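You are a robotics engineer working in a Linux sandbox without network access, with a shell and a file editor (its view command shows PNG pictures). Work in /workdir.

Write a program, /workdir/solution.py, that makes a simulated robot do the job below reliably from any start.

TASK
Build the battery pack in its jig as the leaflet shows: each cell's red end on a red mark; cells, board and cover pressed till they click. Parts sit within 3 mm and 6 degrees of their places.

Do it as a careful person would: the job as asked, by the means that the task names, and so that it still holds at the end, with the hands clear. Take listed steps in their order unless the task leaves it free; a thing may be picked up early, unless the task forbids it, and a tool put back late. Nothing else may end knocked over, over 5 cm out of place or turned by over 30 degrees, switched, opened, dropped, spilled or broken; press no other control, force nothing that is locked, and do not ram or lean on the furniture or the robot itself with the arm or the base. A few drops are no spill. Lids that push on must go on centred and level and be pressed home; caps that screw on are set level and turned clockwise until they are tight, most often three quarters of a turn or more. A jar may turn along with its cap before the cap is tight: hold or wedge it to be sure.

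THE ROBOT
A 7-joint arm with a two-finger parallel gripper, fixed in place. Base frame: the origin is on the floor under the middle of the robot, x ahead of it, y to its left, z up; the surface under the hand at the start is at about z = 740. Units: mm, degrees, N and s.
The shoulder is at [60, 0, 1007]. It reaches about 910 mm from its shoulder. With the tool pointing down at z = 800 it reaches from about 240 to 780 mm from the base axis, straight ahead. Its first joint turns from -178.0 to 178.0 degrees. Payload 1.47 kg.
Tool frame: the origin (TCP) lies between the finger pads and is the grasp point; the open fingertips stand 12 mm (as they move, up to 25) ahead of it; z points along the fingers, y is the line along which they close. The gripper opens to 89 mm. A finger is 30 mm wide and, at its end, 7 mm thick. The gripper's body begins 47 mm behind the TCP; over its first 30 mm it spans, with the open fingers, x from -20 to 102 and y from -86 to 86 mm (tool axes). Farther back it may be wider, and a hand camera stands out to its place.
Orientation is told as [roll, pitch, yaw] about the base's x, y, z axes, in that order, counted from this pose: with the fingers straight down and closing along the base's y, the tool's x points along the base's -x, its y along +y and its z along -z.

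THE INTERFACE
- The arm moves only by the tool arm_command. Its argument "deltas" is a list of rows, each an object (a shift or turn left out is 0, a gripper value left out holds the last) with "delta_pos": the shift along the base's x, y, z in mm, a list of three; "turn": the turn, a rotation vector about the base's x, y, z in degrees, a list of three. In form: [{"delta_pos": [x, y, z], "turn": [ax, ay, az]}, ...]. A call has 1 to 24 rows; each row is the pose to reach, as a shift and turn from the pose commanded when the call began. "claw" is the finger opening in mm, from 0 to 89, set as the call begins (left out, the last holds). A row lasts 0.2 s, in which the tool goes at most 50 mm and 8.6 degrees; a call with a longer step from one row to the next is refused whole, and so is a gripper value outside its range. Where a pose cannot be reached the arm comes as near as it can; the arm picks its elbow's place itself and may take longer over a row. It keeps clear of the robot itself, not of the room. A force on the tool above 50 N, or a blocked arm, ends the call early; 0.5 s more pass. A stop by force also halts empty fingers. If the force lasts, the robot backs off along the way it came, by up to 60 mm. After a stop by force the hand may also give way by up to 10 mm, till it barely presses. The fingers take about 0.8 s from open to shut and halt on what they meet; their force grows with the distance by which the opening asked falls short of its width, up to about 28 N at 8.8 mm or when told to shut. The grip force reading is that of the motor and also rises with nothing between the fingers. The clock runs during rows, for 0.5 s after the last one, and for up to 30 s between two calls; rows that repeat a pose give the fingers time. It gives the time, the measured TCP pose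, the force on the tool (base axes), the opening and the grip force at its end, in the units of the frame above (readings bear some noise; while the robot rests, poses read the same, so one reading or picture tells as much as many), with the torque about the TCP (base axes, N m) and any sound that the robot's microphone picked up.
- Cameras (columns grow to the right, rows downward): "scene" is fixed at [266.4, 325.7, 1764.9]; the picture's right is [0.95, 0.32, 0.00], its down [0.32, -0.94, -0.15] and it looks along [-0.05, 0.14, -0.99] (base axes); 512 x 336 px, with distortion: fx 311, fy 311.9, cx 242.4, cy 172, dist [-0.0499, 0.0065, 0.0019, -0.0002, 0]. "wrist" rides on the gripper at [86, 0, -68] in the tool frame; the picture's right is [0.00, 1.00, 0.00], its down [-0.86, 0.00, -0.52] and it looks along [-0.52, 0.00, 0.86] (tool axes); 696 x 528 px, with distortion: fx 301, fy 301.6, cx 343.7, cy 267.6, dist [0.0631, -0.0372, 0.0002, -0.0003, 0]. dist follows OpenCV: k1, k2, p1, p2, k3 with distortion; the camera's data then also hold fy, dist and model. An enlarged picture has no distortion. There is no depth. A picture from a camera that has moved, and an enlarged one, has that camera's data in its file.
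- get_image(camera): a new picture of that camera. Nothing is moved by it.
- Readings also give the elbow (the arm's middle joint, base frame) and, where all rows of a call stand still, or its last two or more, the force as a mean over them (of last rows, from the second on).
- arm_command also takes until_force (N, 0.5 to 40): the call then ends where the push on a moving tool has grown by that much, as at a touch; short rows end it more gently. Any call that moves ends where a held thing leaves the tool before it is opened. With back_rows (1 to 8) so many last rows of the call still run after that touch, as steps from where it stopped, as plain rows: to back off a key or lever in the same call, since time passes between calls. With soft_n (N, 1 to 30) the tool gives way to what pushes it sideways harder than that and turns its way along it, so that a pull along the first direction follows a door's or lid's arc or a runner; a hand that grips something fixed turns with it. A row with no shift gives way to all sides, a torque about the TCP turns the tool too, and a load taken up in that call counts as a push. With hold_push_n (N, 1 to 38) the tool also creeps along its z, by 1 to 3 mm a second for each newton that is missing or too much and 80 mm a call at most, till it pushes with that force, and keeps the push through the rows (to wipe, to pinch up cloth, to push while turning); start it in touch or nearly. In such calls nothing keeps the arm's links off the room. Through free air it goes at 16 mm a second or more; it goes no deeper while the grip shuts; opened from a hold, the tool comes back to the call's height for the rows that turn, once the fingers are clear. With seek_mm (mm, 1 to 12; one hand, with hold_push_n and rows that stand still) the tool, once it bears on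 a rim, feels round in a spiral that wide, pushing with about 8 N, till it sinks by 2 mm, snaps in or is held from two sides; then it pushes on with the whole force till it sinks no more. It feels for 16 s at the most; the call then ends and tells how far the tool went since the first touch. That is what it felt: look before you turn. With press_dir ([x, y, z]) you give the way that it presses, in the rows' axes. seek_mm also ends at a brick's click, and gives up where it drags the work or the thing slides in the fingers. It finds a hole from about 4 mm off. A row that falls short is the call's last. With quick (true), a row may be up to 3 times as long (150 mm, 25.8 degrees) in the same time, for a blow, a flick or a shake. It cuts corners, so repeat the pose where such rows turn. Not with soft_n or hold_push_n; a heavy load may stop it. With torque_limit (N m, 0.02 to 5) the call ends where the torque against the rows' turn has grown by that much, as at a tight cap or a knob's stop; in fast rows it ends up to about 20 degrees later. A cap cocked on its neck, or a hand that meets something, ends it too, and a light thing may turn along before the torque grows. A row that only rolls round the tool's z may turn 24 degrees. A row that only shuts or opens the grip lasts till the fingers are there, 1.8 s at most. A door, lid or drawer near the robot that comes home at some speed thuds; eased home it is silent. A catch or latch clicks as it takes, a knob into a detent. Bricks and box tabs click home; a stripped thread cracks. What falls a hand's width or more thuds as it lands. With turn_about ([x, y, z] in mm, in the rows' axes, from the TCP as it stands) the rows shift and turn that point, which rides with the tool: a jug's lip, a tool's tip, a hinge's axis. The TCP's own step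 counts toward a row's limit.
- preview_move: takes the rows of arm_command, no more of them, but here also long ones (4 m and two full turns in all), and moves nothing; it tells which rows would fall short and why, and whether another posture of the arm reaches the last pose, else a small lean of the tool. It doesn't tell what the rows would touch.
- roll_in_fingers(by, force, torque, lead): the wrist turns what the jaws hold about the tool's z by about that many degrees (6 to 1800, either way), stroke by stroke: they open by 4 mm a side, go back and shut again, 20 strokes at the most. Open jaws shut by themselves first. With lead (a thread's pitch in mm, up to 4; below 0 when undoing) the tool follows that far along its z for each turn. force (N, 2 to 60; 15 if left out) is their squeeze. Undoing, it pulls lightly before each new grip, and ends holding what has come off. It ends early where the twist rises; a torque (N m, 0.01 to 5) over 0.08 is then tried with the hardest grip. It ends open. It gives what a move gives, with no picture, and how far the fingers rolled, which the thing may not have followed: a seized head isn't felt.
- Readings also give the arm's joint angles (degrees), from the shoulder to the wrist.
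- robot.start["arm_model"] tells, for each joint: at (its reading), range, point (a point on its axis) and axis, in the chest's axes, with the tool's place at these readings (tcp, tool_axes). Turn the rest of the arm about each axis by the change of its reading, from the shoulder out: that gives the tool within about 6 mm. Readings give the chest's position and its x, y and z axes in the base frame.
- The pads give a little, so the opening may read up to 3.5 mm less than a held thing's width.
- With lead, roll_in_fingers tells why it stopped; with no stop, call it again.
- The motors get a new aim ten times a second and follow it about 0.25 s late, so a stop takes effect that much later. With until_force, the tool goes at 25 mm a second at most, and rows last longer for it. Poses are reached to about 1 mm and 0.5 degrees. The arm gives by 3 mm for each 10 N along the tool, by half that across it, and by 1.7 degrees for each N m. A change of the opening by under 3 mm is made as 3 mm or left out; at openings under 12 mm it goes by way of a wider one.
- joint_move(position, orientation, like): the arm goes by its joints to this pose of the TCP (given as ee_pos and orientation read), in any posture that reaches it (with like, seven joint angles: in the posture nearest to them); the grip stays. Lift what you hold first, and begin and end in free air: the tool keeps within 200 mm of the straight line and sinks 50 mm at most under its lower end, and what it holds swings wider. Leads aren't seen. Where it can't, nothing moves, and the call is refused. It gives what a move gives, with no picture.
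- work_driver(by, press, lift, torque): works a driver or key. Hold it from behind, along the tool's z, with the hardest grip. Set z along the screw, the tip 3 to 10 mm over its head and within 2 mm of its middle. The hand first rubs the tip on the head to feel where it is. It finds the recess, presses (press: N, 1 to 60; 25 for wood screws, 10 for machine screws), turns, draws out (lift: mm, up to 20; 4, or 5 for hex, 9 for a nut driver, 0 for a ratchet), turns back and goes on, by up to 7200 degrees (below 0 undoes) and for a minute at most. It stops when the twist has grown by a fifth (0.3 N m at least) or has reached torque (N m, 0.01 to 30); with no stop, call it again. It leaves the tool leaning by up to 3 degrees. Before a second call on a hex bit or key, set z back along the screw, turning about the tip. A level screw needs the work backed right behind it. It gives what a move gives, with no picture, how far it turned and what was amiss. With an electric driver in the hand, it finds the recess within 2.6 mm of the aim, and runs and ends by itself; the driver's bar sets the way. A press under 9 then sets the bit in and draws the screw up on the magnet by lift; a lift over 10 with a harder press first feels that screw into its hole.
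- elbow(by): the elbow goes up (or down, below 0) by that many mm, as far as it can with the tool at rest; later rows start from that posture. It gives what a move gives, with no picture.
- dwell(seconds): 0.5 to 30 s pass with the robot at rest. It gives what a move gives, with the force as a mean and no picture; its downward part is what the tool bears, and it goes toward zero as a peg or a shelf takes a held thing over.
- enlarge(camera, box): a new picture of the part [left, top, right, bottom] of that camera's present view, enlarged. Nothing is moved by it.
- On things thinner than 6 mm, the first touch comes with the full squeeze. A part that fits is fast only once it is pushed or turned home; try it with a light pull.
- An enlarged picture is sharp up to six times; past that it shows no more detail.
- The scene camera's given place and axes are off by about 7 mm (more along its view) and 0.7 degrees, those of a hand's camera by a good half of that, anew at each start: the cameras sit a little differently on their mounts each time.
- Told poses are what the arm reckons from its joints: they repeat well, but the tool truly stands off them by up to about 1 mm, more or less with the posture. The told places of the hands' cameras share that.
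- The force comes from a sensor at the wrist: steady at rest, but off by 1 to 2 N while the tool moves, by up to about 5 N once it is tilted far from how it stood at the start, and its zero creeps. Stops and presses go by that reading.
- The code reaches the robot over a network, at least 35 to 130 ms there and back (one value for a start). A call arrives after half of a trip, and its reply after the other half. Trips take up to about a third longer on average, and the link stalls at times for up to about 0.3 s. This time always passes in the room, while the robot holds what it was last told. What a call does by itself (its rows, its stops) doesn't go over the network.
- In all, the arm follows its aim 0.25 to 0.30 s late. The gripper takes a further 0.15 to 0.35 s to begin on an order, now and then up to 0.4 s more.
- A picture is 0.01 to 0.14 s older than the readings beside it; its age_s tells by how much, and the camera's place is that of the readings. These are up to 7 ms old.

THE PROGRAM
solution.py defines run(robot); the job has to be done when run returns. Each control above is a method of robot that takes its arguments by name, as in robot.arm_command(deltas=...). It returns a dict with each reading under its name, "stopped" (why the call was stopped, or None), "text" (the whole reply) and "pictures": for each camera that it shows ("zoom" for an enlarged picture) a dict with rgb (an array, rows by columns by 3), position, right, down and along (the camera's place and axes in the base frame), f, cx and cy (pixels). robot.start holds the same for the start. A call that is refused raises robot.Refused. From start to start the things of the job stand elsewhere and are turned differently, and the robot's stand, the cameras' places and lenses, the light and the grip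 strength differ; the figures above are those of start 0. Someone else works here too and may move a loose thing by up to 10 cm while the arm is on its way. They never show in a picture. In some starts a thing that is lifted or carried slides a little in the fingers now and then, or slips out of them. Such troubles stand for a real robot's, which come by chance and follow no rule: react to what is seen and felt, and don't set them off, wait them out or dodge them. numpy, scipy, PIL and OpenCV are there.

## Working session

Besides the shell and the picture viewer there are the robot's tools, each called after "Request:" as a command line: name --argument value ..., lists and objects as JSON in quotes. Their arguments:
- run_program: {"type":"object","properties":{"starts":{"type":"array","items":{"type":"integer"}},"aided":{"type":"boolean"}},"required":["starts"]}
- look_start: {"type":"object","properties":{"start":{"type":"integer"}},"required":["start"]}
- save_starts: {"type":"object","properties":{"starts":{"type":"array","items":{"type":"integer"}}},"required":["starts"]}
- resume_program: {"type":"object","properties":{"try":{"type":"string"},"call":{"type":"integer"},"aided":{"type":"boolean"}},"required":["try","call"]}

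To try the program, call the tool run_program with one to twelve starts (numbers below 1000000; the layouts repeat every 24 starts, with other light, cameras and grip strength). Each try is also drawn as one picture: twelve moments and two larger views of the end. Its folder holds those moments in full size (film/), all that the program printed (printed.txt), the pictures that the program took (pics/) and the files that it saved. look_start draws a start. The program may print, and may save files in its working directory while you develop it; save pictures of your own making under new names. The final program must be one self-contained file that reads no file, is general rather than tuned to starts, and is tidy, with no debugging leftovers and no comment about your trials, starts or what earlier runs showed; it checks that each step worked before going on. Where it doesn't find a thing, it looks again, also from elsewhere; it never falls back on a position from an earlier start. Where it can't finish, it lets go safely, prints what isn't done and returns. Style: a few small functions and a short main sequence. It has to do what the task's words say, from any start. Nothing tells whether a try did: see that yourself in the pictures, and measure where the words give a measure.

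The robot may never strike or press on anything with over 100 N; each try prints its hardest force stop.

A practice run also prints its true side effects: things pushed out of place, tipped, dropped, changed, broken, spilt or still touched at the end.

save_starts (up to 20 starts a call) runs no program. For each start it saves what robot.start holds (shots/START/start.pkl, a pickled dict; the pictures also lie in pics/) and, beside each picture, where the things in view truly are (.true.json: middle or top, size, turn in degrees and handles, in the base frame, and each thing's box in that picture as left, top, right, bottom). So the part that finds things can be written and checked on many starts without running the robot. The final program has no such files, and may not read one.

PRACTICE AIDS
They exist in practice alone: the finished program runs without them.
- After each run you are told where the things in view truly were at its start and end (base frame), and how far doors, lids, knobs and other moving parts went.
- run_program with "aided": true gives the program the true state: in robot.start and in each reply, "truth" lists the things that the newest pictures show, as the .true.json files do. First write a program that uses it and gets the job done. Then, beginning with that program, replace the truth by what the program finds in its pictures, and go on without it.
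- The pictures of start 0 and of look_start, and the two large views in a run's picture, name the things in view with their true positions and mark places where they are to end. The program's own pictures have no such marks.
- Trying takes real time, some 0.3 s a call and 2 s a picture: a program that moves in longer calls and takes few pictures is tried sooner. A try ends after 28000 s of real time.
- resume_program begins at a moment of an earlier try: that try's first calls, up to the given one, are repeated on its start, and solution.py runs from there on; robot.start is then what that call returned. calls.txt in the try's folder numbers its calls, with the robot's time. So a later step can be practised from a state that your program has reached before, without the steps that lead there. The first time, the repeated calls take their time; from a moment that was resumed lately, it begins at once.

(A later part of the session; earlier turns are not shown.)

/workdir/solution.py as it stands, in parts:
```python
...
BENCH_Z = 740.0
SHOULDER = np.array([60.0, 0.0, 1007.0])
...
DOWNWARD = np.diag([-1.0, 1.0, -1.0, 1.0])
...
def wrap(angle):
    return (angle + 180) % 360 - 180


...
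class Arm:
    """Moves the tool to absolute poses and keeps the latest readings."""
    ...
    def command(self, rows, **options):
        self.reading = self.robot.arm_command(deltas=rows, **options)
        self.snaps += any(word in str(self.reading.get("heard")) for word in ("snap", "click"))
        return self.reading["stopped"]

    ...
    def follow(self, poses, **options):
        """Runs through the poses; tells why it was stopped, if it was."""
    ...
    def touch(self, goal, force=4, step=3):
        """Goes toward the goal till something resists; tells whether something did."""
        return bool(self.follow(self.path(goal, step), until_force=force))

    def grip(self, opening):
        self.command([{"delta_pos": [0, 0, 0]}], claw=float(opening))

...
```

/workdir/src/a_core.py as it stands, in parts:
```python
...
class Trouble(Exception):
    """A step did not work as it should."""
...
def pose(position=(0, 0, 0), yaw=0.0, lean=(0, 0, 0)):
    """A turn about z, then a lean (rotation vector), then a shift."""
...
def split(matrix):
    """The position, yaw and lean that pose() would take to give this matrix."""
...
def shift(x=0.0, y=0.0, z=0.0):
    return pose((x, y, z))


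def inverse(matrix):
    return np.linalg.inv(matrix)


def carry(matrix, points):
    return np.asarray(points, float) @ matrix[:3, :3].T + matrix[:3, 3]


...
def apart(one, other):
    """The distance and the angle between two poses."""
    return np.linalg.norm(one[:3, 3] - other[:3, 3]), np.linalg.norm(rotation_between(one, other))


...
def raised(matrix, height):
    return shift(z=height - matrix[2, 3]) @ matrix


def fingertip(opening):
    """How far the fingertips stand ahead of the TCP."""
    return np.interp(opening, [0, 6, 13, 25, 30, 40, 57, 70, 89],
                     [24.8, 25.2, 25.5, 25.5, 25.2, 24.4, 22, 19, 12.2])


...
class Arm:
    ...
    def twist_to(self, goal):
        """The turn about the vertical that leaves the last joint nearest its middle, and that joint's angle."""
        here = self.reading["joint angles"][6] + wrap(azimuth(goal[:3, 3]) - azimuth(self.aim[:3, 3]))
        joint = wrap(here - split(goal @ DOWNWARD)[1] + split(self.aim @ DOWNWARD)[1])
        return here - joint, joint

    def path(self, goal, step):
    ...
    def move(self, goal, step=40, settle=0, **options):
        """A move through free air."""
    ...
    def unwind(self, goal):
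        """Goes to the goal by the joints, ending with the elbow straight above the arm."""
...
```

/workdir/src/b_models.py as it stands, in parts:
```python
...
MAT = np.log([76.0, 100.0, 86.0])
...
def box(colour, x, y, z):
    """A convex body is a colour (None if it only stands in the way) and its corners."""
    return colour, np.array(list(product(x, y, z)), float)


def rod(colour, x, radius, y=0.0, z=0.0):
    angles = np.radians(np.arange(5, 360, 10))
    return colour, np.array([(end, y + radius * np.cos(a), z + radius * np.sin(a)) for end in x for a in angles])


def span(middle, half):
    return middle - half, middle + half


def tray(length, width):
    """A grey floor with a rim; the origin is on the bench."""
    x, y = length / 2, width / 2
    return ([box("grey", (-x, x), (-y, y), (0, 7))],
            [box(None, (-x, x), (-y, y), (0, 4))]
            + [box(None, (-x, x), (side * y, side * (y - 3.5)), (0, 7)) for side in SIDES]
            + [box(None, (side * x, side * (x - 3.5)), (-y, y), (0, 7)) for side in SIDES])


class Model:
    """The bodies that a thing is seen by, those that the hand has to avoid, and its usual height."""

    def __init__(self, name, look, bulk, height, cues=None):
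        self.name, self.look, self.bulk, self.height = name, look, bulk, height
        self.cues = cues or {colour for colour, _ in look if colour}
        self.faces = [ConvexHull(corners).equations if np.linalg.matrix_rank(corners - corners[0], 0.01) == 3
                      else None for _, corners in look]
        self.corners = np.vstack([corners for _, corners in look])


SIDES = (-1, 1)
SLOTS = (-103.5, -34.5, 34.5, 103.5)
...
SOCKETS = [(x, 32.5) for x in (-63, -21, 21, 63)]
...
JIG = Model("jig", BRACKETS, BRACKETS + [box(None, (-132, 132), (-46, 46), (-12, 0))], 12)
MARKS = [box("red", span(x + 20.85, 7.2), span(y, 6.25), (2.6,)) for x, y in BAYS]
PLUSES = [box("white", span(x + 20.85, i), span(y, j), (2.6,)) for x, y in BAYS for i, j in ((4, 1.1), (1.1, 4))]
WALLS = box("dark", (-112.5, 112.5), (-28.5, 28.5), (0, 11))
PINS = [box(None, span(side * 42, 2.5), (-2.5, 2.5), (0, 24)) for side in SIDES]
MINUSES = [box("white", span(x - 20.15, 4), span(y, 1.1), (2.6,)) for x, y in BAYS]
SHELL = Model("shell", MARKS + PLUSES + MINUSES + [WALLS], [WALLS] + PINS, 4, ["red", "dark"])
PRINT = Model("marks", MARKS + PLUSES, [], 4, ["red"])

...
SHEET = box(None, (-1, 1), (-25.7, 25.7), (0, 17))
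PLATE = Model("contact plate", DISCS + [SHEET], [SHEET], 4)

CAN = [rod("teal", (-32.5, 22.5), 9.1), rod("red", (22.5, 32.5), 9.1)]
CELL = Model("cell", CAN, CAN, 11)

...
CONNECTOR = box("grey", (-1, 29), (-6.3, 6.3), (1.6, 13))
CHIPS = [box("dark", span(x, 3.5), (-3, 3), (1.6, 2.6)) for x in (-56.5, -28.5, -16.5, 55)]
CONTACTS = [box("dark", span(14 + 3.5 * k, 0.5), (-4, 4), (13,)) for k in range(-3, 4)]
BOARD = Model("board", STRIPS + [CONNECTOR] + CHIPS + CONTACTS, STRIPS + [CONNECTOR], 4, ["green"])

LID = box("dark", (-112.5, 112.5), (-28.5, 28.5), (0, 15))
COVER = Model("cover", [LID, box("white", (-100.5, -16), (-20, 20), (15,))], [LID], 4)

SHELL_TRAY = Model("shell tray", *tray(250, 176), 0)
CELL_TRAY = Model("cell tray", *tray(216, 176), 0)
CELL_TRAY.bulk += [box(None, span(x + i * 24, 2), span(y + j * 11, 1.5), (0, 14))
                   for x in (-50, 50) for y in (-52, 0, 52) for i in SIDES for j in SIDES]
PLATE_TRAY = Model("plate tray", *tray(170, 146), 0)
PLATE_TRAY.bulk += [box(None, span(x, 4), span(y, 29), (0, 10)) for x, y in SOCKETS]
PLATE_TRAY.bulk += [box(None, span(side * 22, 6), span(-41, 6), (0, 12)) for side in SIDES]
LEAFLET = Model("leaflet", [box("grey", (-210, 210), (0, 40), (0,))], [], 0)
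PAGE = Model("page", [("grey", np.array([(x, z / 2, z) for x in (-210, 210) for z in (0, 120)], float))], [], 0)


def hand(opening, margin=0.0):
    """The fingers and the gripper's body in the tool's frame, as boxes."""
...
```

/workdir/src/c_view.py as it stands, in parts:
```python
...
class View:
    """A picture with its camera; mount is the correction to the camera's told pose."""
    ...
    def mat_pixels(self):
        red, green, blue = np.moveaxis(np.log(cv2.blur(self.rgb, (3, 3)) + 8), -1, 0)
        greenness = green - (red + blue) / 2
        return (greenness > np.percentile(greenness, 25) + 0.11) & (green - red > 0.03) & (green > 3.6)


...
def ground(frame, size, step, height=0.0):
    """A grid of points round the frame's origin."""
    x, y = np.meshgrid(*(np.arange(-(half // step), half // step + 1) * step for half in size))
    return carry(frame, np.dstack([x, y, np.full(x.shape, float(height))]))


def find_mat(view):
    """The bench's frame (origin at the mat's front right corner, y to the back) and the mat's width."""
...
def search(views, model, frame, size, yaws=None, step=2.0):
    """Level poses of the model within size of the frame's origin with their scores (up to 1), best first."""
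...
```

View /workdir/pics/a.png

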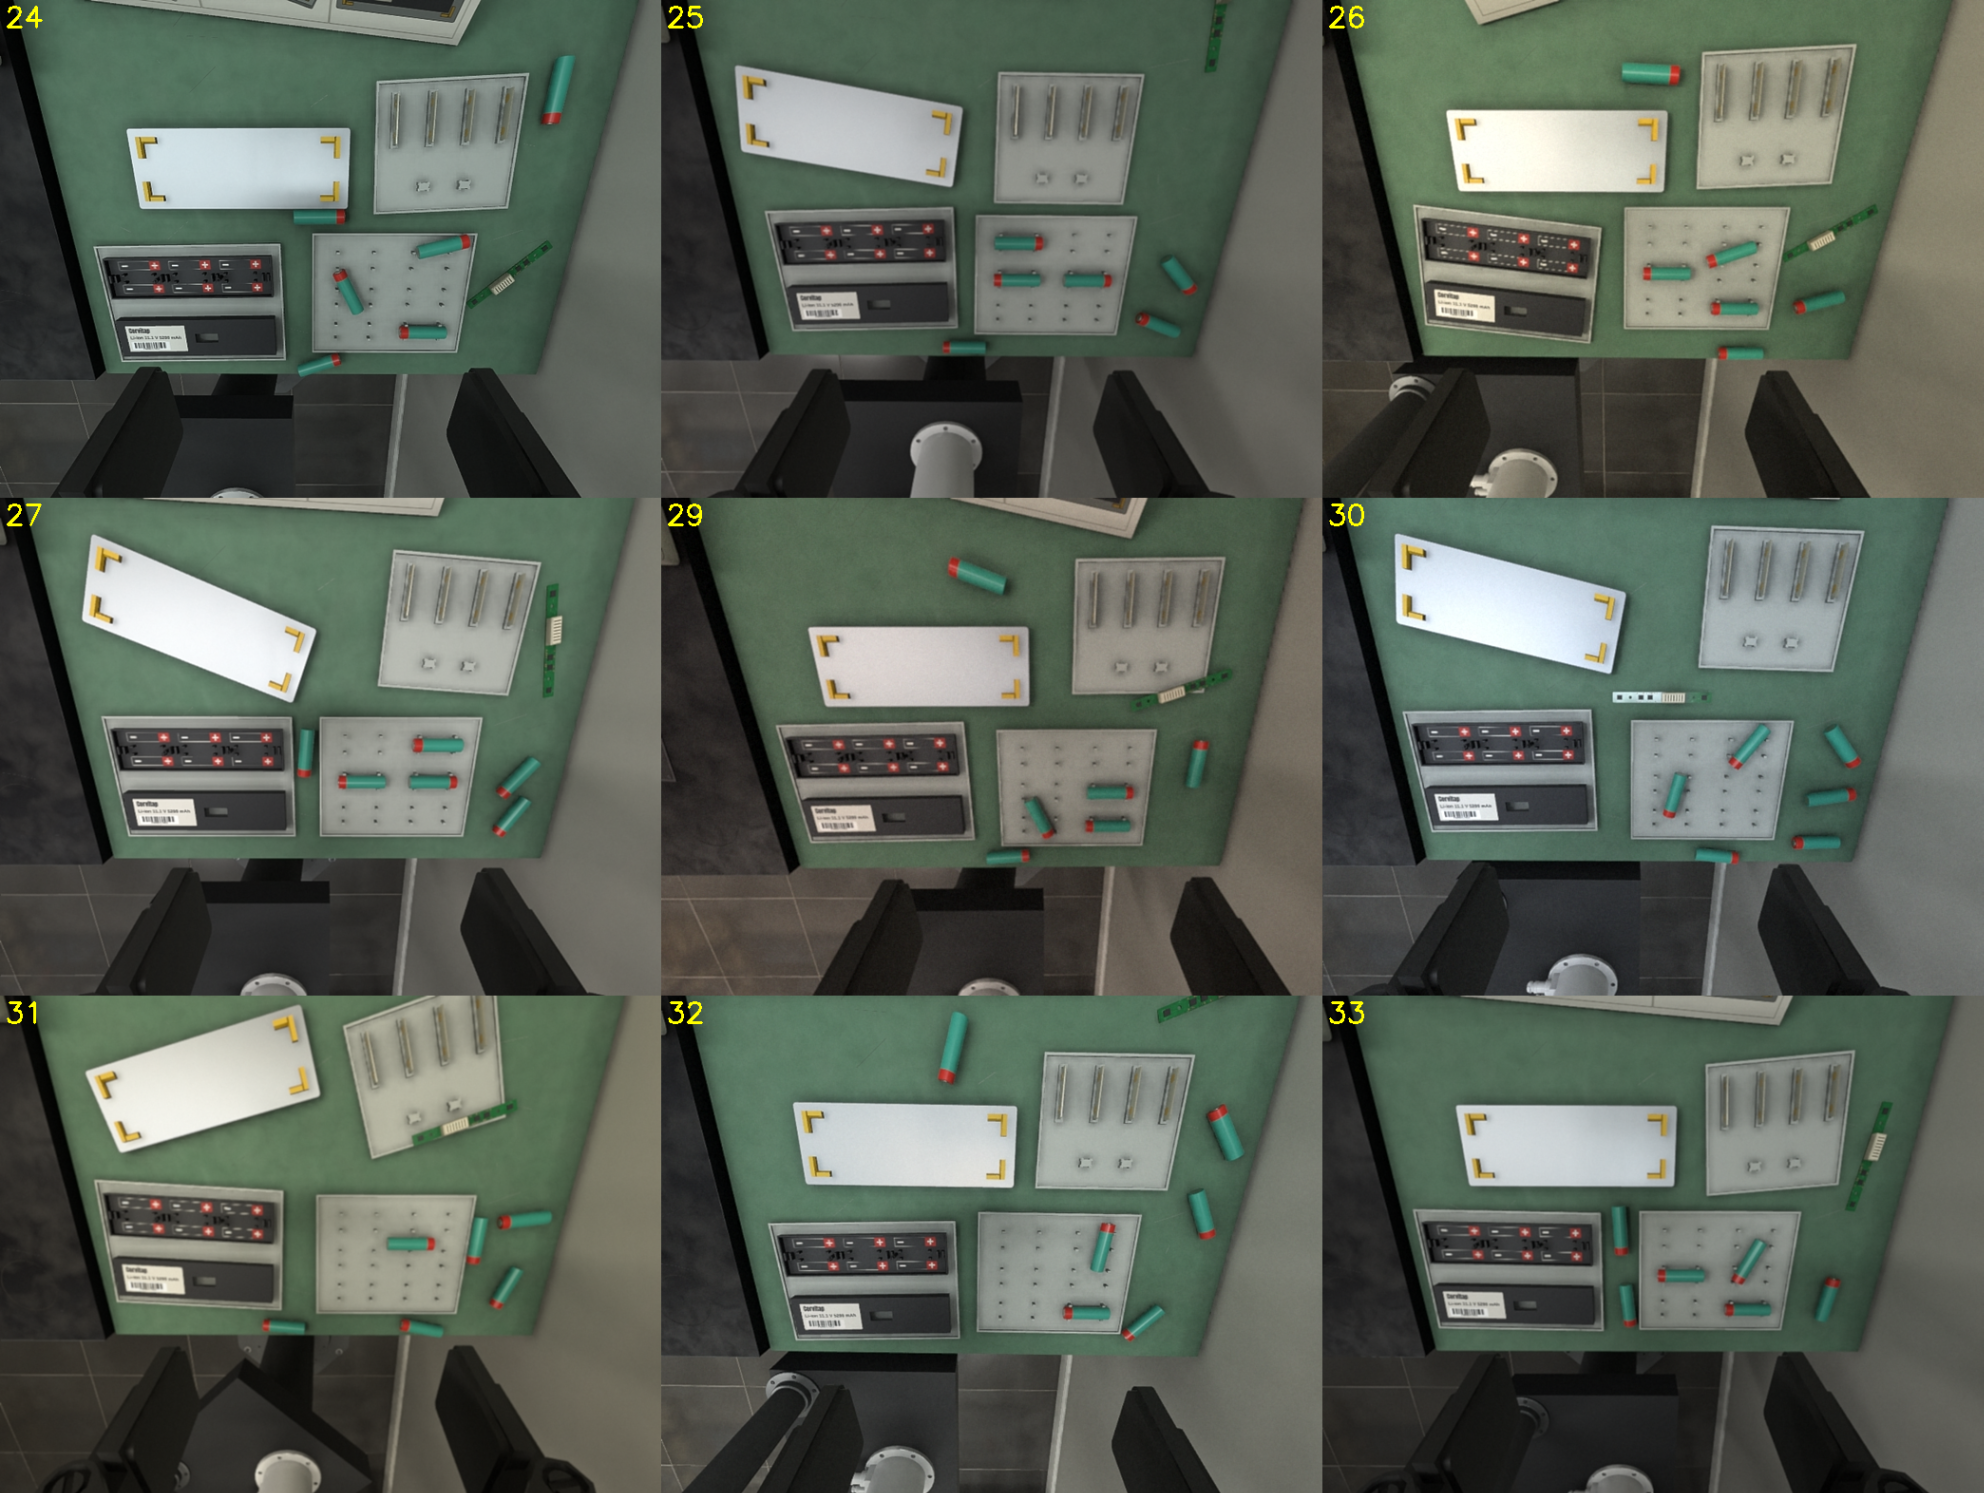

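```bash
cd /workdir && python - <<'E'
import re
s=open('src/b_models.py').read()
old=s[s.index('class Model:'):s.index('SIDES = (-1, 1)')]
new='''def top_points(corners):
    """Points on the top of a box."""
    low, high = corners.min(axis=0), corners.max(axis=0)
    x, y = (np.linspace(low[k], high[k], int((high[k] - low[k]) / 2.5) + 2) for k in (0, 1))
    return np.array(list(product(x, y, high[2:])))


class Model:
    """The bodies that a thing is seen by and those that the hand has to avoid.

    height is that of its origin over the bench; freedom tells how far it may lie from a first estimate.
    """

    def __init__(self, name, look, bulk=(), height=0, cues=None, freedom=(3, 3, 0.3, 0.1, 0.1, 2)):
        self.name, self.look, self.bulk, self.height, self.freedom = name, look, bulk, height, freedom
        self.cues = cues or {colour for colour, _ in look if colour}
        self.faces = [ConvexHull(corners).equations if np.linalg.matrix_rank(corners - corners[0], 0.01) == 3
                      else None for _, corners in look]
        self.corners = np.vstack([corners for _, corners in look])
        self.tops = np.vstack([np.zeros((0, 3))] + [top_points(corners) for _, corners in bulk])

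    def among(self, others):
        """This model, partly hidden by other models at the given poses in its frame."""
        screens = [(None, carry(where, corners)) for model, where in others for _, corners in model.bulk]
        return Model(self.name, self.look + screens, (), self.height, self.cues, self.freedom)


'''
s=s.replace(old,new)
s=s.replace('PRINT = Model("marks", MARKS + PLUSES, [], 4, ["red"])','PRINT = Model("marks", MARKS + PLUSES, cues=["red"], freedom=(5, 5, 5, 1, 1, 2))')
s=s.replace('[WALLS] + PINS, 4, ["red", "dark"])','[WALLS] + PINS, 4, ["red", "dark"], (3, 3, 2, 0.3, 0.3, 2))')
s=s.replace('[SHEET], 4)','[SHEET], 4, freedom=(3, 3, 0.5, 0.3, 2, 2))')
s=s.replace('''CAN = [rod("teal", (-32.5, 22.5), 9.1), rod("red", (22.5, 32.5), 9.1)]
CELL = Model("cell", CAN, CAN, 11)''','''CAN = [rod("teal", (-32.1, 21.9), 9.1), rod("red", (21.9, 31.9), 9.1)]
CELL = Model("cell", CAN, [box(None, span(0, 32.5), span(0, 9), span(0, 9))], 11, freedom=(3, 3, 4, 0.01, 6, 3))''')
s=s.replace('STRIPS + [CONNECTOR], 4, ["green"])','STRIPS + [CONNECTOR], 2, ["green"],\n              (4, 4, 6, 8, 8, 3))')
s=s.replace('for x in (-56.5, -28.5, -16.5, 55)','for x in (-56.2, -28.2, -16.2, 55)')
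s=s.replace('box("white", (-100.5, -16), (-20, 20), (15,))], [LID], 4)','box("white", (-100.5, -16), (-20, 20), (15,))], [LID], 4, freedom=(3, 3, 2, 0.3, 0.3, 2))')
s=s.replace('*tray(250, 176), 0)','*tray(250, 176))').replace('''CELL_TRAY = Model("cell tray", *tray(216, 176), 0)
CELL_TRAY.bulk += [box(None, span(x + i * 24, 2), span(y + j * 11, 1.5), (0, 14))
                   for x in (-50, 50) for y in (-52, 0, 52) for i in SIDES for j in SIDES]
PLATE_TRAY = Model("plate tray", *tray(170, 146), 0)
PLATE_TRAY.bulk += [box(None, span(x, 4), span(y, 29), (0, 10)) for x, y in SOCKETS]
PLATE_TRAY.bulk += [box(None, span(side * 22, 6), span(-41, 6), (0, 12)) for side in SIDES]
LEAFLET = Model("leaflet", [box("grey", (-210, 210), (0, 40), (0,))], [], 0)
PAGE = Model("page", [("grey", np.array([(x, z / 2, z) for x in (-210, 210) for z in (0, 120)], float))], [], 0)
''','''PEGS = [box(None, span(x + i * 24, 2), span(y + j * 11, 1.5), (0, 14))
        for x in (-50, 50) for y in (-52, 0, 52) for i in SIDES for j in SIDES]
CELL_TRAY = Model("cell tray", *tray(216, 176, PEGS))
HOLDERS = ([box(None, span(x, 4), span(y, 29), (0, 10)) for x, y in SOCKETS]
           + [box(None, span(side * 22, 6), span(-41, 6), (0, 12)) for side in SIDES])
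PLATE_TRAY = Model("plate tray", *tray(170, 146, HOLDERS))
LEAFLET = Model("leaflet", [box("grey", (-210, 210), (0, 40), (0,))])
PAGE = Model("page", [("grey", np.array([(x, z / 2, z) for x in (-210, 210) for z in (0, 120)], float))],
             freedom=(40, 5, 0.1, 0.5, 0.1, 3))
''')
s=s.replace('def tray(length, width):','def tray(length, width, fittings=()):').replace('[box(None, (-x, x), (-y, y), (0, 4))]\n','[box(None, (-x, x), (-y, y), (0, 4)), *fittings]\n')
open('src/b_models.py','w').write(s)
E
cat > src/d_grasps.py <<'E'


# ---------------------------------------------------------------- ways to grip

class Grasp:
    """The tool's pose in a thing's frame, and the thing's pose in the shut hand.

    low is the height of the fingertips' lowest edge in the thing's frame. A grasp that is not direct
    only serves to move the thing to where a better one can be had.
    """

    def __init__(self, spot, width, opening, yaw, low, offset, pitch, roll, cost, direct):
        level = shift(spot) @ pose(yaw=yaw)
        tips = shift(offset - pitch / 4, 0, low + 15 * abs(np.sin(np.radians(pitch))))
        tool = tips @ pose(lean=(0, pitch, 0)) @ shift(z=fingertip(width)) @ DOWNWARD
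        self.tool, self.hold = level @ pose(lean=(roll, 0, 0)) @ tool, inverse(level @ tool)
        self.width, self.opening, self.direct = width, opening, direct
        self.cost = cost + 0.15 * (abs(offset) + abs(pitch) + abs(roll)) + 6 * (not direct)

    def clearance(self, points):
        """How near the fingers come to these points of the tool's frame as they go in and shut."""
        x, y, behind = np.abs(points[:, 0]), np.abs(points[:, 1]), fingertip(self.width) - points[:, 2]
        outside = self.opening / 2 + np.interp(behind, [0, 12, 22, 45, 75], [7, 7.5, 10, 22, 42])
        return np.max([x - 15, y - outside, self.width / 2 - y, -1.5 * behind], axis=0).min()


def grasps(spot, width, openings, yaws, lows, offsets=(0,), pitches=(0,), rolls=(0,), direct=lambda *_: True):
    """All combinations; the first opening and the first height are preferred."""
    return [Grasp(spot, width, opening, yaw, low, offset, pitch, roll,
                  1.5 * (opening != openings[0]) + 0.5 * abs(low - lows[0]), direct(low, offset))
            for opening, yaw, low, offset, pitch, roll in product(openings, yaws, lows, offsets, pitches, rolls)]


ACROSS, LENGTHWISE = (0, 180), (90, -90)
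PITCHES = (0, 8, -8, 16, -16, 23, -23, 30, -30)
GRASPS = {
    SHELL: grasps(0, 57, (72, 65), ACROSS, (3.5,), (0, 20, -20)),
    PLATE: grasps(0, 51, (62,), ACROSS, (7.5, 6), pitches=PITCHES),
    CELL: (grasps(0, 18, (28, 23.5), ACROSS, (-4, -6), range(-20, 21, 4), PITCHES, (0, 9, -9),
                  direct=lambda low, offset: abs(offset) <= 8)
           + grasps(0, 65, (78, 72), LENGTHWISE, (-4, -6, -1), (0, 6, -6), PITCHES, direct=lambda *_: False)),
    BOARD: (grasps(14, 12.5, (28, 20), ACROSS, (3, 5.5), (0, 6, -6), PITCHES)
            + grasps(14, 30, (42, 37), LENGTHWISE, (4, 6), (0, 5, -5), PITCHES, direct=lambda *_: False)),
    COVER: grasps(0, 57, (72, 65), ACROSS, (4,), (0, 20, -20)),
}


def hull(opening):
    """Points on the outside of the gripper's body, its camera and the wrist, in the tool's frame."""
    angles = np.radians(np.arange(0, 360, 30))
    return np.vstack([box(None, (-20, 20), span(0, opening / 2 + 42), (-47, -100))[1],
                      box(None, (102,), span(0, 48), (-47, -100))[1],
                      box(None, (-38, 38), span(0, 55), (-85, -150))[1],
                      [(48 * np.cos(a), 48 * np.sin(a), z) for a in angles for z in (-150, -290)]])


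def stretch(tool):
    """How far from the shoulder the wrist has to be."""
    elbow_side = carry(tool, (0, 0, -247)) - SHOULDER
    along = elbow_side @ tool[:3, 2]
    return np.hypot(np.sqrt(elbow_side @ elbow_side - along ** 2) - 76, along)


def backed(tool, distance):
    return tool @ shift(z=-distance)
E
cat > src/e_bench.py <<'E'


# ---------------------------------------------------------------- the bench

CARRY_Z = 835.0
COUNTS = {JIG: 1, SHELL_TRAY: 1, CELL_TRAY: 1, PLATE_TRAY: 1, SHELL: 1, CELL: 6, BOARD: 1, COVER: 1}
SYMMETRIC = (JIG, SHELL_TRAY, CELL_TRAY, PLATE_TRAY)


def level(where, height):
    return pose((where[0, 3], where[1, 3], height), split(where)[1])


class Bench:
    """The arm at its bench, and what it knows of the things there."""

    def __init__(self, arm):
        self.arm, self.mount, self.mat = arm, np.eye(4), MAT
        self.frame = self.width = self.page = self.spare = None
        self.things = []        # (model, pose) of all that is not in the jig
        self.built = []         # (model, pose in the shell's frame) of what is
        self.play = np.eye(4)   # the shell's pose in the jig
        self.mistaken = []      # (model, pose) that a closer look did not bear out
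        self.surveys = 0

    def poses(self, model):
        return [where for kind, where in self.things if kind is model]

    def forget(self, model, where):
        self.things = [(kind, at) for kind, at in self.things if kind is not model or at is not where]

    @property
    def jig(self):
        if not self.poses(JIG):
            raise Trouble("the jig is not in sight")
        return self.poses(JIG)[0]

    @property
    def pack(self):
        return self.jig @ self.play

    def is_built(self, model, where):
        return any(kind is model and np.linalg.norm((self.pack @ seat - where)[:2, 3]) < 14 for kind, seat in self.built)

    def obstacles(self, target):
        """Points on the tops of all but the target, near it."""
        others = [(kind, where) for kind, where in self.things if where is not target]
        others += [(kind, self.pack @ seat) for kind, seat in self.built]
        points = np.vstack([carry(where, kind.tops) for kind, where in others]
                           + [ground(level(target, BENCH_Z), (70, 70), 3).reshape(-1, 3)])
        return points[np.linalg.norm(points[:, :2] - target[:2, 3], axis=1) < 80]

    def room(self, tool, opening):
        """How far the hand's body is from the wall, the leaflet, and what stands left of the mat."""
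        points = carry(tool, hull(opening))
        x, _, z = carry(inverse(self.frame), points).T
        gaps = [-x, z - 15, np.maximum(x + self.width + 15, z - 125)]
        if self.page is not None:
            x, y, z = carry(inverse(self.page), points).T
            gaps.append(np.max([0.89 * (z / 2 - y), np.abs(x) - 230, z - 290], axis=0))
        return np.min(gaps)

    def strain(self, tool, opening):
        """0 for a pose that is easy to take, growing as it gets tight."""
        last_joint = abs(self.arm.twist_to(tool)[1])
        return (max(22 - self.room(tool, opening), 0) ** 2 / 25 + max(stretch(tool) - 615, 0) ** 2 / 40
                + max(last_joint - 160, 0) / 4)

    def travel(self, goal, **options):
        """Rises, then goes to the goal; by way of the mat's middle if the straight way is too tight."""
        arm = self.arm
        if arm.aim[2, 3] < CARRY_Z - 5:
            arm.move(raised(arm.aim, CARRY_Z), 15)
        opening = max(arm.opening, options.get("claw", 0))
        way = [self.room(tool, opening) for tool in [arm.aim] + arm.path(goal, 20)]
        if min(way) < min(20, way[0] - 1, way[-1] - 1):
            for via in (arm.aim.copy(), goal.copy()):
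                via[:3, 3] = carry(self.frame, (-self.width / 2, 190, max(via[2, 3], CARRY_Z) - BENCH_Z))
                arm.move(via)
        elif options.get("claw", 0) > arm.opening and self.room(arm.aim, opening) < 20:
            arm.move(goal)
        arm.move(goal, settle=2, **options)

    def view(self, points):
        """A picture from the hand's camera, enlarged to hold these points."""
        camera = self.arm.tool @ shift(86, 0, -68) @ pose(yaw=90, lean=(0, -31, 0))
        local = carry(inverse(camera), points)
        pixels, size = local[:, :2] / np.maximum(local[:, 2:], 1) * 301, np.array([348, 264])
        half = np.clip((np.ptp(pixels, axis=0) / 2 / size).max(), 1 / 6, 1) * size
        middle = np.clip((pixels.max(axis=0) + pixels.min(axis=0)) / 2 + size, half, 2 * size - half)
        reply = self.arm.robot.enlarge(camera="wrist", box=[int(edge) for edge in np.r_[middle - half, middle + half]])
        fingers = [carry(self.arm.tool, corners) for _, corners in hand(self.arm.opening, 0.8)]
        return View(reply["pictures"]["zoom"], self.mount, self.mat, fingers)

    def view_of(self, model, where, margin):
        low, high = model.corners.min(axis=0), model.corners.max(axis=0)
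        return self.view(carry(where, box(None, *zip(low - [margin, margin, 0], high + [margin, margin, 0]))[1]))

    def take_bearings(self):
        """Finds the mat from the fixed camera, then more exactly from the hand's."""
        arm = self.arm
        self.frame, self.width = find_mat(View(arm.robot.get_image(camera="scene")["pictures"]["scene"]))
        middle = self.frame @ shift(-self.width / 2)
        arm.move(shift(*(carry(middle, (0, 170, 340)) - arm.aim[:3, 3])) @ arm.aim)
        arm.unwind(middle @ pose((0, 170, 340), -90) @ DOWNWARD)
        arm.move(middle @ pose((0, 200, 380), -90, (10, 0, 0)) @ DOWNWARD, settle=2, claw=89)
        self.frame, self.width = find_mat(View(arm.robot.get_image(camera="wrist")["pictures"]["wrist"]))

    def overviews(self):
        """Two pictures that cover the mat, from another place each time."""
        middle, views = self.frame @ shift(-self.width / 2), []
        side = (0, -70, 70)[self.surveys % 3]
        for y, z, lean, centre in ((200, 380, 10, 200), (300, 350, 22, 370)):
            self.travel(middle @ pose((side, y, z), -90, (lean, 0, 0)) @ DOWNWARD, claw=89)
            views.append(self.view(carry(middle, box(None, span(0, 365), span(centre, 230), (0,))[1])))
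        if not self.surveys:
            self.mat = np.median(np.log(views[0].rgb + 4)[views[0].mat_pixels()], axis=0)
        for view in views:
            view.mat = self.mat
        self.surveys += 1
        return views

    def survey(self):
        """Finds all that is not yet in the jig, the jig itself, the trays and the leaflet."""
        views, half = self.overviews(), self.width / 2
        for _, where in search(views, LEAFLET, self.frame @ shift(-half, 480), (half, 150), (-30, 30), 4)[:1]:
            self.page = fit(views, PAGE, where, PAGE.freedom, (50, 25, 8, 4))[0]
        self.things = []
        for model, count in COUNTS.items():
            count -= sum(kind is model for kind, _ in self.built)
            if count:
                self.things += [(model, where) for where in self.pick_out(views, model, count)]
        self.things += [(PLATE, where @ shift(x, y, 4)) for where in self.poses(PLATE_TRAY) for x, y in SOCKETS
                        if self.holds_plate(views, where @ shift(x, y, 4))]

    def holds_plate(self, views, where):
        return True

    def pick_out(self, views, model, count):
        """The likeliest poses of so many things of one kind."""
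        frame, found = self.frame @ shift(-self.width / 2, 250, model.height), []
        yaws, step = ((-90, 90), 3) if model in SYMMETRIC else (None, 2)
        for score, where in search(views, model, frame, (self.width / 2 + 20, 280), yaws, step):
            if len(found) < count + 3 and not self.is_built(model, where):
                where, share = fit(views, model, where, model.freedom, (5, 3, 2))
                doubts = sum(kind is model and apart(at, where)[0] < 12 for kind, at in self.mistaken)
                found.append((score + share - 0.4 * doubts, where))
        chosen = []
        for _, where in sorted(found, key=lambda item: -item[0]):
            if all(apart(where, other)[0] > 14 for other in chosen):
                chosen.append(where)
        return chosen[:count]

    def locate(self, views, model, guess, lifts=(0,)):
        """The exact pose of a thing near the guess; the old entry for it is replaced."""
        starts = [start for lift in lifts for _, start in
                  search(views, model, level(guess, BENCH_Z + model.height + lift), (22, 22), (-15, 15), 1.5)[:1]]
        fits = [fit(views, model, start, model.freedom, (5, 3, 2, 1, 0.7)) for start in [guess] + starts]
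        return max(fits, key=lambda item: item[1] * (not self.is_built(model, item[0])))

    def calibrate(self):
        """Finds how the hand's camera sits on its mount, from four views of the shell's marks."""
        if not self.poses(SHELL):
            raise Trouble("the shell is not in sight")
        shell, sightings = self.poses(SHELL)[0], []
        for yaw, height, lean in ((-90, 930, 15), (180, 850, 0), (-90, 840, 0), (0, 850, 0)):
            self.travel(level(shell, height) @ pose((21, 0, 0), yaw, (lean, 0, 0)) @ DOWNWARD)
            view = self.view_of(PRINT, shell, 14)
            for _, guess in search([view], PRINT, shell, (16, 16), (-3, 3), 1)[:1]:
                where, share = fit([view], PRINT, guess, PRINT.freedom)
                sightings += [(view, where)] * bool(share > 0.6)
        mount, _, misfit = calibrate(sightings, shell) if len(sightings) == 4 else (None, None, np.inf)
        if misfit > 0.4:
            self.mistaken.append((SHELL, shell))
            raise Trouble("the views of the shell do not agree")
        self.mount = mount

    def inspect(self):
        """Measures the jig and the shell in it anew; returns the picture."""
        old = self.jig
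        self.travel(level(old, 865) @ pose(yaw=-90) @ DOWNWARD, claw=89)
        view = self.view_of(JIG, old, 16)
        jig, share = self.locate([view], JIG.among(self.built), old)
        if share < 0.5:
            raise Trouble("the jig is not where it was")
        self.forget(JIG, old)
        self.things.append((JIG, jig))
        if self.built:
            pack, share = fit([view], PRINT.among(self.built[1:]), self.pack, (1, 1, 0.05, 0.02, 0.02, 0.2), (1.5, 1, 0.7))
            if share > 0.4:
                self.play = inverse(jig) @ pack
        return view
E
cat > dev/t_plan.py <<'E'
from t_sur import *
print(pose(yaw=90, lean=(0, -31, 0))[:3,:3].T)
for m,g in GRASPS.items(): print(m.name,len(g))
g=Grasp(0,51,62,0,7.5,0,20,0,0,True); print(carry(g.tool,[[15,0,fingertip(51)],[-15,0,fingertip(51)]]))
E
cd dev && python t_plan.py
```

```text
[[ 0.    1.    0.  ]
 [-0.86  0.   -0.52]
 [-0.52  0.    0.86]]
shell 12
contact plate 36
cell 2700
board 432
cover 12
[[-19.1    0.    17.76]
 [  9.1    0.     7.5 ]]
```

```bash
cd /workdir && python - <<'E'
s=open('src/e_bench.py').read()
s=s.replace('''        self.things += [(PLATE, where @ shift(x, y, 4)) for where in self.poses(PLATE_TRAY) for x, y in SOCKETS
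                        if self.holds_plate(views, where @ shift(x, y, 4))]

    def holds_plate(self, views, where):
        return True
''','''        self.things += [(PLATE, where @ shift(x, y, 4)) for where in self.poses(PLATE_TRAY) for x, y in SOCKETS]
''')
s=s.replace('''                doubts = sum(kind is model and apart(at, where)[0] < 12 for kind, at in self.mistaken)
                found.append((score + share - 0.4 * doubts, where))''','''                found.append((score + share - 0.4 * self.doubts(model, where), where))''')
s=s.replace('''    def obstacles(self''','''    def doubts(self, model, where):
        return sum(kind is model and apart(at, where)[0] < 12 for kind, at in self.mistaken)

    def obstacles(self''')
s=s.replace('''    @property
    def jig(self):''','''    def update(self, model, old, new):
        self.forget(model, old)
        self.things.append((model, new))
        return new

    @property
    def jig(self):''')
s=s.replace('''        self.forget(JIG, old)
        self.things.append((JIG, jig))
''','''        self.update(JIG, old, jig)
''')
s=s.replace('"""The exact pose of a thing near the guess; the old entry for it is replaced."""','"""The exact pose of a thing near the guess, and the share of its outlines that were found."""')
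open('src/e_bench.py','w').write(s)
s=open('src/d_grasps.py').read()
s=s.replace("self.width, self.opening, self.direct = width, opening, direct","self.width, self.opening, self.low, self.direct = width, opening, low, direct")
s=s.replace('''    """All combinations; the first opening and the first height are preferred."""''','''    """All combinations; the first opening and the first height cost least."""''')
open('src/d_grasps.py','w').write(s)
E
cat > src/f_job.py <<'E'


# ---------------------------------------------------------------- the job

STEPS = ([(SHELL, shift())] + [(PLATE, shift(x, 0, 2.5)) for x in SLOTS] + [(CELL, shift(x, y, 11.3)) for x, y in BAYS]
         + [(BOARD, shift(z=20.5)), (COVER, shift(z=11))])
PRESS_SPOTS = {CELL: (0, 0, 9.1), BOARD: (14, 0, 13), COVER: (-20, 0, 15)}
LIFTS = {PLATE: (), CELL: (0, 8, 18), BOARD: (0, 4, 8, 13, 30), SHELL: (0, 10), COVER: (0, 22)}


def places(bench, model, seat):
    """The poses in which a part is rightly seated."""
    return [bench.pack @ seat @ pose(yaw=yaw) for yaw in (ACROSS if model is PLATE else (0,))]


def plan(bench, model, where, seat, failed, limit=np.inf):
    """The cost of the best grasp for a thing, and that grasp; None if none costs less than the limit."""
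    points, best = bench.obstacles(where), (limit, None)
    for grasp in sorted(GRASPS[model], key=lambda grasp: grasp.cost):
        if grasp.cost >= best[0]:
            break
        tool = where @ grasp.tool
        cost = grasp.cost + 40 * bench.doubts(model, where)
        cost += sum(5 * np.exp(-sum(apart(tool, other)) / 8) for other in failed)
        cost += 1.5 * max(3 - grasp.clearance(carry(inverse(tool), points)), 0) ** 2
        if cost < best[0]:
            cost += max(bench.strain(backed(tool, back), grasp.opening) for back in (0, 100))
        if cost < best[0] and grasp.direct:
            cost += min(6, *(bench.strain(place @ inverse(grasp.hold), grasp.width + 9)
                             for place in places(bench, model, seat)))
        if cost < best[0]:
            best = cost, grasp
    return best


def choose(bench, model, seat, failed):
    """The thing of this kind that is easiest to take, and the grasp for it."""
    limit, choice = np.inf, None
    for where in bench.poses(model):
        cost, grasp = plan(bench, model, where, seat, failed, limit)
        if grasp:
            limit, choice = cost, (where, grasp)
    if choice is None:
        raise Trouble(f"no {model.name} is in sight")
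    return choice


def examine(bench, model, where, grasp):
    """Measures a thing from two places over its grasp; the hand ends at the lower one."""
    tool, views = where @ grasp.tool, []
    aside = min((backed(tool, 100) @ shift(y=55 * side) for side in SIDES),
                key=lambda look: bench.strain(look, grasp.opening) - bench.room(look, grasp.opening) / 1000)
    bench.travel(aside, claw=grasp.opening)
    views.append(bench.view_of(model, where, 22))
    bench.arm.move(backed(tool, 45), settle=2)
    views.append(bench.view_of(model, where, 22))
    found, share = bench.locate(views, model, where, LIFTS[model])
    if share < 0.45 or bench.is_built(model, found):
        bench.mistaken.append((model, where))
        raise Trouble(f"the {model.name} is not where it was seen")
    return bench.update(model, where, found)


def take(bench, model, where, grasp, seat, failed):
    """Grips a thing; returns the grasp and the thing's pose in the hand."""
    arm = bench.arm
    for _ in range(3):
        looked = where @ grasp.tool
        where = examine(bench, model, where, grasp)
        grasp = plan(bench, model, where, seat, failed)[1]
        if max(apart(where @ grasp.tool, looked)) < 20:
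            break
    tool = where @ grasp.tool
    failed.append(tool)
    if max(apart(tool, looked)) >= 20:
        bench.travel(backed(tool, 100), claw=grasp.opening)
    arm.move(backed(tool, 24), 15, settle=1, claw=grasp.opening)
    if arm.touch(tool, 5) and apart(arm.tool, tool)[0] > 2:
        raise Trouble(f"the fingers met something at the {model.name}")
    arm.grip(grasp.width - 11)
    if not -2.5 < arm.opening - grasp.width < 1.5:
        arm.grip(grasp.opening)
        raise Trouble(f"the fingers did not shut on the {model.name}")
    bench.forget(model, where)
    bench.mistaken += [(model, where)] * (model is PLATE)
    x, _, z = carry(inverse(arm.tool), tool[:3, 3])
    return grasp, shift(x, 0, z) @ grasp.hold


def check_hold(bench, model, hold):
    """The thing's pose in the hand: as it was taken, unless a picture shows that it has slid."""
    expected = bench.arm.tool @ hold
    view = bench.view_of(model, expected, 10)
    seen, share = fit([view], model, expected, (4, 0.2, 2, 0.3, 6, 0.4), (6, 4, 2, 1, 0.7))
    distance, angle = apart(seen, expected)
    if share > 0.4 and (distance > 1.5 or angle > 2.5):
        return inverse(bench.arm.tool) @ seen
    return hold


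def set_aside(bench, model, grasp, hold):
    """Lays the held thing down where the shell lay at first; returns its pose there."""
    arm = bench.arm
    spots = [level(bench.spare, BENCH_Z + 4 + 9.1 * (model is CELL)) @ pose((x, 0, 0))
             for x in ((40,) if model in (CELL, BOARD) else (0,))]
    where = spots[0]
    goal = where @ inverse(hold)
    bench.travel(raised(goal, CARRY_Z))
    arm.move(shift(z=14) @ goal, 15)
    arm.touch(shift(z=-2) @ goal, 3, 1.5)
    arm.grip(grasp.opening)
    bench.things.append((model, where))
    return where


def insert(bench, model, seat, grasp, hold):
    """Lowers the held part into its seat and lets go; tries a little aside where it bears on a rim."""
    arm = bench.arm
    place = min(places(bench, model, seat), key=lambda at: bench.strain(at @ inverse(hold), grasp.width + 9))
    rest = max(11 - seat[2, 3] - grasp.low, 0) if bench.built else 0
    for x, y in ((0, 0), (0, 0), (0.9, 0), (-0.9, 0), (0, 0.9), (0, -0.9), (1.8, 0), (-1.8, 0)):
        bench.travel(raised(place @ inverse(hold), CARRY_Z))
        hold = check_hold(bench, model, hold)
        goal = place @ shift(x, y) @ inverse(hold)
        arm.move(shift(z=22) @ goal, 15, settle=2)
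        error = arm.tool[:2, 3] - arm.aim[:2, 3]
        arm.touch(shift(*-error, rest + 0.5 if rest > 0.5 else -1.5) @ goal, 3, 1.5)
        if (arm.tool @ hold - place)[2, 3] < rest + (2.4 if model is BOARD else 3):
            arm.grip(grasp.width + 9)
            return place
    raise Trouble(f"the {model.name} does not go into its seat")


def press(bench, model, place, snaps):
    """Presses a seated part with the shut fingers, harder and harder, till it clicks."""
    arm = bench.arm
    arm.move(shift(z=28) @ arm.aim, 14)
    goal = min((place @ pose(PRESS_SPOTS[model], yaw) @ shift(z=fingertip(0)) @ DOWNWARD for yaw in ACROSS),
               key=lambda tool: apart(tool, arm.aim)[1])
    arm.move(shift(z=12) @ goal, 15, settle=3, claw=0)
    if not arm.touch(shift(z=-3) @ goal, 3, 1.5) or (arm.tool - goal)[2, 3] > 4:
        raise Trouble(f"the {model.name} does not lie in its seat")
    for force in (8, 12, 16, 20, 26, 32, 38):
        if arm.snaps == snaps:
            arm.command([{"delta_pos": [0, 0, 0]}] * 6, hold_push_n=force)
    arm.aim = arm.tool
    arm.follow([shift(z=height) @ arm.aim for height in (8, 20, 32)])
    arm.aim = arm.tool
    if arm.snaps == snaps:
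        raise Trouble(f"the {model.name} did not click")


def verify(bench, model, seat):
    """Looks whether the part is in its place."""
    view = bench.inspect()
    place = bench.pack @ seat
    seen, share = fit([view], model.among([(kind, inverse(seat) @ at) for kind, at in bench.built[1:]]), place,
                      (2, 2, 0.5, 0.5, 2, 2), (3, 2, 1, 0.7))
    distance, angle = apart(seen, place)
    if share < 0.3 or distance > 2.5 or angle > 5:
        raise Trouble(f"the {model.name} is not seen in its place")
    if model is SHELL:
        bench.play = inverse(bench.jig) @ level(seen, place[2, 3])


def build(bench, model, seat, failed):
    """Takes one part to its seat."""
    where, grasp = choose(bench, model, seat, failed)
    grasp, hold = take(bench, model, where, grasp, seat, failed)
    if not grasp.direct:
        where = set_aside(bench, model, grasp, hold)
        grasp, hold = take(bench, model, where, plan(bench, model, where, seat, [])[1], seat, [])
    snaps = bench.arm.snaps
    try:
        place = insert(bench, model, seat, grasp, hold)
    except Trouble:
        if abs(bench.arm.opening - grasp.width) < 3:
            set_aside(bench, model, grasp, hold)
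        raise
    if model in PRESS_SPOTS:
        press(bench, model, place, snaps)
    verify(bench, model, seat)
    bench.built.append((model, seat))


def prepare(bench):
    bench.take_bearings()
    bench.survey()
    bench.calibrate()
    bench.spare = bench.poses(SHELL)[0]


def persist(bench, action, tries=6):
    """Repeats an action that went wrong, after a new look at the bench."""
    for attempt in range(tries):
        try:
            if attempt and bench.spare is not None:
                bench.survey()
                bench.inspect()
            return action()
        except (Trouble, bench.arm.robot.Refused) as trouble:
            print("Trouble:", trouble)
    raise Trouble("gave up")


def run(robot):
    bench = Bench(Arm(robot))
    try:
        persist(bench, lambda: prepare(bench))
        persist(bench, lambda: (bench.survey(), bench.inspect()))
        for model, seat in STEPS:
            failed = []
            persist(bench, lambda: build(bench, model, seat, failed))
        print("The battery pack is built.")
    except Trouble:
        print("Not done:", ", ".join(model.name for model, _ in STEPS[len(bench.built):]))
E
cat > dev/wrap.py <<'E'


# ================= DEV WRAPPER
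import time as _time, pickle as _pickle
np.set_printoptions(precision=1, suppress=True, linewidth=200)
_B = {}
def _e(a, b):
    d = inverse(b) @ a; p, y, l = split(d); return np.r_[p, l[:2], y]
def _bp(w):
    p, y, l = split(inverse(_B['b'].frame) @ w); return np.r_[p, l[:2], y]
def _log(*a):
    print('%5.0f #%d' % (_B['b'].arm.reading['t'], _B['n']), *a)
_init = Bench.__init__
def _i(self, arm):
    _init(self, arm); _B['b'] = self; _B['n'] = 0; _B['rec'] = []
    class R:
        Refused = arm.robot.Refused
        def __init__(s, r): s.r = r
        def __getattr__(s, k):
            f = getattr(s.r, k)
            def g(**kw):
                _B['n'] += 1
                out = f(**kw)
                if out.get('heard') or (out.get('stopped') and 'until_force' not in kw): _log('   HEARD/STOP', out.get('heard'), out.get('stopped'), np.array(out.get('force')))
                return out
            return g
    arm.robot = R(arm.robot)
Bench.__init__ = _i
_fit = fit
def fit(views, model, guess, freedom, reaches=(4, 2, 1, 0.7)):
    r = _fit(views, model, guess, freedom, reaches); _B['fit'] = (r[1], _e(r[0], guess)); return r
def _wrap(name, after, owner=None):
    f = getattr(owner, name) if owner else globals()[name]
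    def g(*a, **k):
        r = f(*a, **k); after(r, *a, **k); return r
    setattr(owner, name, g) if owner else globals().__setitem__(name, g)
_wrap('survey', lambda r, b: _log('survey', ' | '.join('%s %s' % (m.name, np.round(_bp(w)[[0, 1, 2, 5]]).astype(int)) for m, w in b.things if m is not PLATE)), Bench)
_wrap('calibrate', lambda r, b: _log('mount', _e(b.mount, np.eye(4))), Bench)
_wrap('locate', lambda r, b, v, m, g, *a: _log('  locate', m.name, 'share %.2f' % r[1], _bp(r[0]), 'moved', _e(r[0], g)) if m.name != 'jig' or r[1] < .7 or apart(r[0], g)[0] > .6 else 0, Bench)
_wrap('inspect', lambda r, b: _log('  inspect play', np.round(_e(b.play, np.eye(4))[[0, 1, 5]], 2).tolist(), 'share %.2f' % _B['fit'][0]), Bench)
_wrap('take', lambda r, b, m, *a: _log('  took', m.name, 'w %.1f' % b.arm.opening, 'cost %.1f' % r[0].cost, 'direct' if r[0].direct else 'STAGE', _e(r[0].tool @ DOWNWARD, np.eye(4)), 'dev', (r[1] - r[0].hold)[:3, 3], 'room %.0f stretch %.0f' % (b.room(b.arm.tool, r[0].opening), stretch(b.arm.tool))))
_wrap('check_hold', lambda r, b, m, h: _log('  hold', 'share %.2f' % _B['fit'][0], _B['fit'][1], 'w %.1f' % b.arm.opening, 'SLID' if r is not h else ''))
_wrap('touch', lambda r, a, g, *k: _log('  touch', r, 'tool-goal', a.tool[:3, 3] - g[:3, 3], 'z %.1f' % a.tool[2, 3], 'F', np.array(a.reading['force'])) if r or len(k) > 1 else 0, Arm)
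_wrap('verify', lambda r, b, m, s: _log('OK', m.name, 'share %.2f' % _B['fit'][0], _B['fit'][1]))
E
cat > mk.sh <<'E'
#!/bin/sh
cd /workdir && cat src/*.py dev/wrap.py > solution.py && python -c "import solution"
E
chmod +x mk.sh && ./mk.sh
```

```text
(no output)
```

Request:
run_program --starts '[0]'

```text
start 0: the program ran to its end; ended at 117 s after 69 calls; force stops 0; side effects: none; picture: runs/017_start0/film.png
truly, at the start (base frame, mm): battery jig middle [110.0, 595.0, 749.0], turned 0.0 degrees; battery shell middle [30.0, 459.0, 756.0], turned 1.0 degrees; contact plate middle [293.0, 648.0, 753.0], turned 2.0 degrees; protection board middle [468.0, 459.0, 746.0], turned -136.0 degrees; battery cover middle [32.0, 371.0, 751.0], turned 1.0 degrees; lithium cell middle [206.0, 539.0, 749.0], turned 1.0 degrees; lithium cell middle [355.0, 378.0, 753.0], turned 180.0 degrees; lithium cell middle [208.0, 322.0, 749.0], turned 20.0 degrees; lithium cell middle [368.0, 502.0, 753.0], turned 14.0 degrees; lithium cell middle [247.0, 439.0, 753.0], turned 117.0 degrees; lithium cell middle [474.0, 676.0, 749.0], turned -91.0 degrees; shell tray middle [31.0, 415.0, 743.0], turned 1.0 degrees; cell tray middle [305.0, 430.0, 747.0], turned 0.0 degrees
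truly, at the end (base frame, mm): battery jig middle [110.0, 595.0, 749.0], turned 0.0 degrees; battery shell middle [110.0, 595.0, 764.0], turned 0.0 degrees; contact plate middle [293.0, 648.0, 753.0], turned 2.0 degrees; contact plate middle [335.0, 650.0, 753.0], turned 2.0 degrees; contact plate middle [377.0, 652.0, 753.0], turned 2.0 degrees; protection board middle [468.0, 459.0, 746.0], turned -136.0 degrees; battery cover middle [32.0, 371.0, 751.0], turned 1.0 degrees; lithium cell middle [206.0, 539.0, 749.0], turned 1.0 degrees; lithium cell middle [355.0, 378.0, 753.0], turned 180.0 degrees; lithium cell middle [208.0, 322.0, 749.0], turned 20.0 degrees; lithium cell middle [368.0, 502.0, 753.0], turned 14.0 degrees; lithium cell middle [247.0, 439.0, 753.0], turned 117.0 degrees; lithium cell middle [474.0, 676.0, 749.0], turned -91.0 degrees; shell tray middle [31.0, 415.0, 743.0], turned 1.0 degrees; battery leaflet middle [157.0, 839.0, 873.0], turned -6.0 degrees; plate tray middle [358.0, 619.0, 746.0], turned 2.0 degrees
jig share 0.37 [-428.5  294.8   11.8   -0.    -0.    -0.8] moved [-2.5 -0.6 -0.  -0.   0.   0.1]
Trouble: the jig is not where it was
   79 #49 survey jig [-427  295   12   -1] | shell tray [-509  114    0    0] | cell tray [-234  126    0   -1] | plate tray [-179  314    0    2] | shell [-427  295    7   -1] | cell [-332  238    9   -2] | cell [-333   21   12   18] | cell [-170  196    9   12] | cell [-292  136   11  116] | cell [-184   74   12 -179] | cell [-63 370   7 -90] | board [ -71  153   -2 -137] | cover [-508   71    3    0]
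   86 #51   locate jig share 0.38 [-428.6  294.7   12.    -0.     0.    -0.8] moved [-1.9  0.1  0.1 -0.   0.   0.1]
Trouble: the jig is not where it was
   90 #55 survey jig [-426  294   12   -1] | shell tray [-508  114    0    0] | cell tray [-234  125    0   -1] | plate tray [-179  314    0    2] | shell [-427  294    7   -1] | cell [-332  237    8    0] | cell [-292  136   11  116] | cell [-184   73   11  178] | cell [-333   21   13   18] | cell [-64 370   7 -90] | cell [-170  196    9   12] | board [ -70  152   -4 -137] | cover [-508   70    2    0]
   96 #57   locate jig share 0.38 [-428.1  294.8   11.8    0.     0.    -0.8] moved [-1.6  0.3 -0.   0.   0.   0.1]
Trouble: the jig is not where it was
  100 #61 survey jig [-426  295   12   -1] | shell tray [-509  115    0    0] | cell tray [-235  126    0   -1] | plate tray [-179  315    0    2] | shell [-427  295    7   -1] | cell [-332  239    8   -1] | cell [-170  197    8   12] | cell [-61 371   5 -91] | cell [-293  136    9  116] | cell [-185   74   12  179] | cell [-332   22   11   21] | board [ -71  153   -2 -137] | cover [-508   71    2    0]
  106 #63   locate jig share 0.39 [-428.4  294.7   11.8    0.    -0.    -0.8] moved [-2.1 -0.7 -0.  -0.   0.   0. ]
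Trouble: the jig is not where it was
  111 #67 survey jig [-426  294   12   -1] | shell tray [-509  114    0    0] | cell tray [-234  126    0   -1] | plate tray [-179  314    0    2] | shell [-427  295    7   -1] | cell [-332  238    8   -1] | cell [-333   21   12   18] | cell [-170  196    8   12] | cell [-292  136   10  116] | cell [-184   74   11 -179] | cell [-63 370   7 -90] | board [ -71  153   -2 -137] | cover [-508   71    3    0]
  117 #69   locate jig share 0.36 [-428.2  294.9   11.8   -0.    -0.    -0.8] moved [-1.8  0.3 -0.  -0.   0.   0.1]
Trouble: the jig is not where it was
Not done: shell, contact plate, contact plate, contact plate, contact plate, cell, cell, cell, cell, cell, cell, board, cover
```

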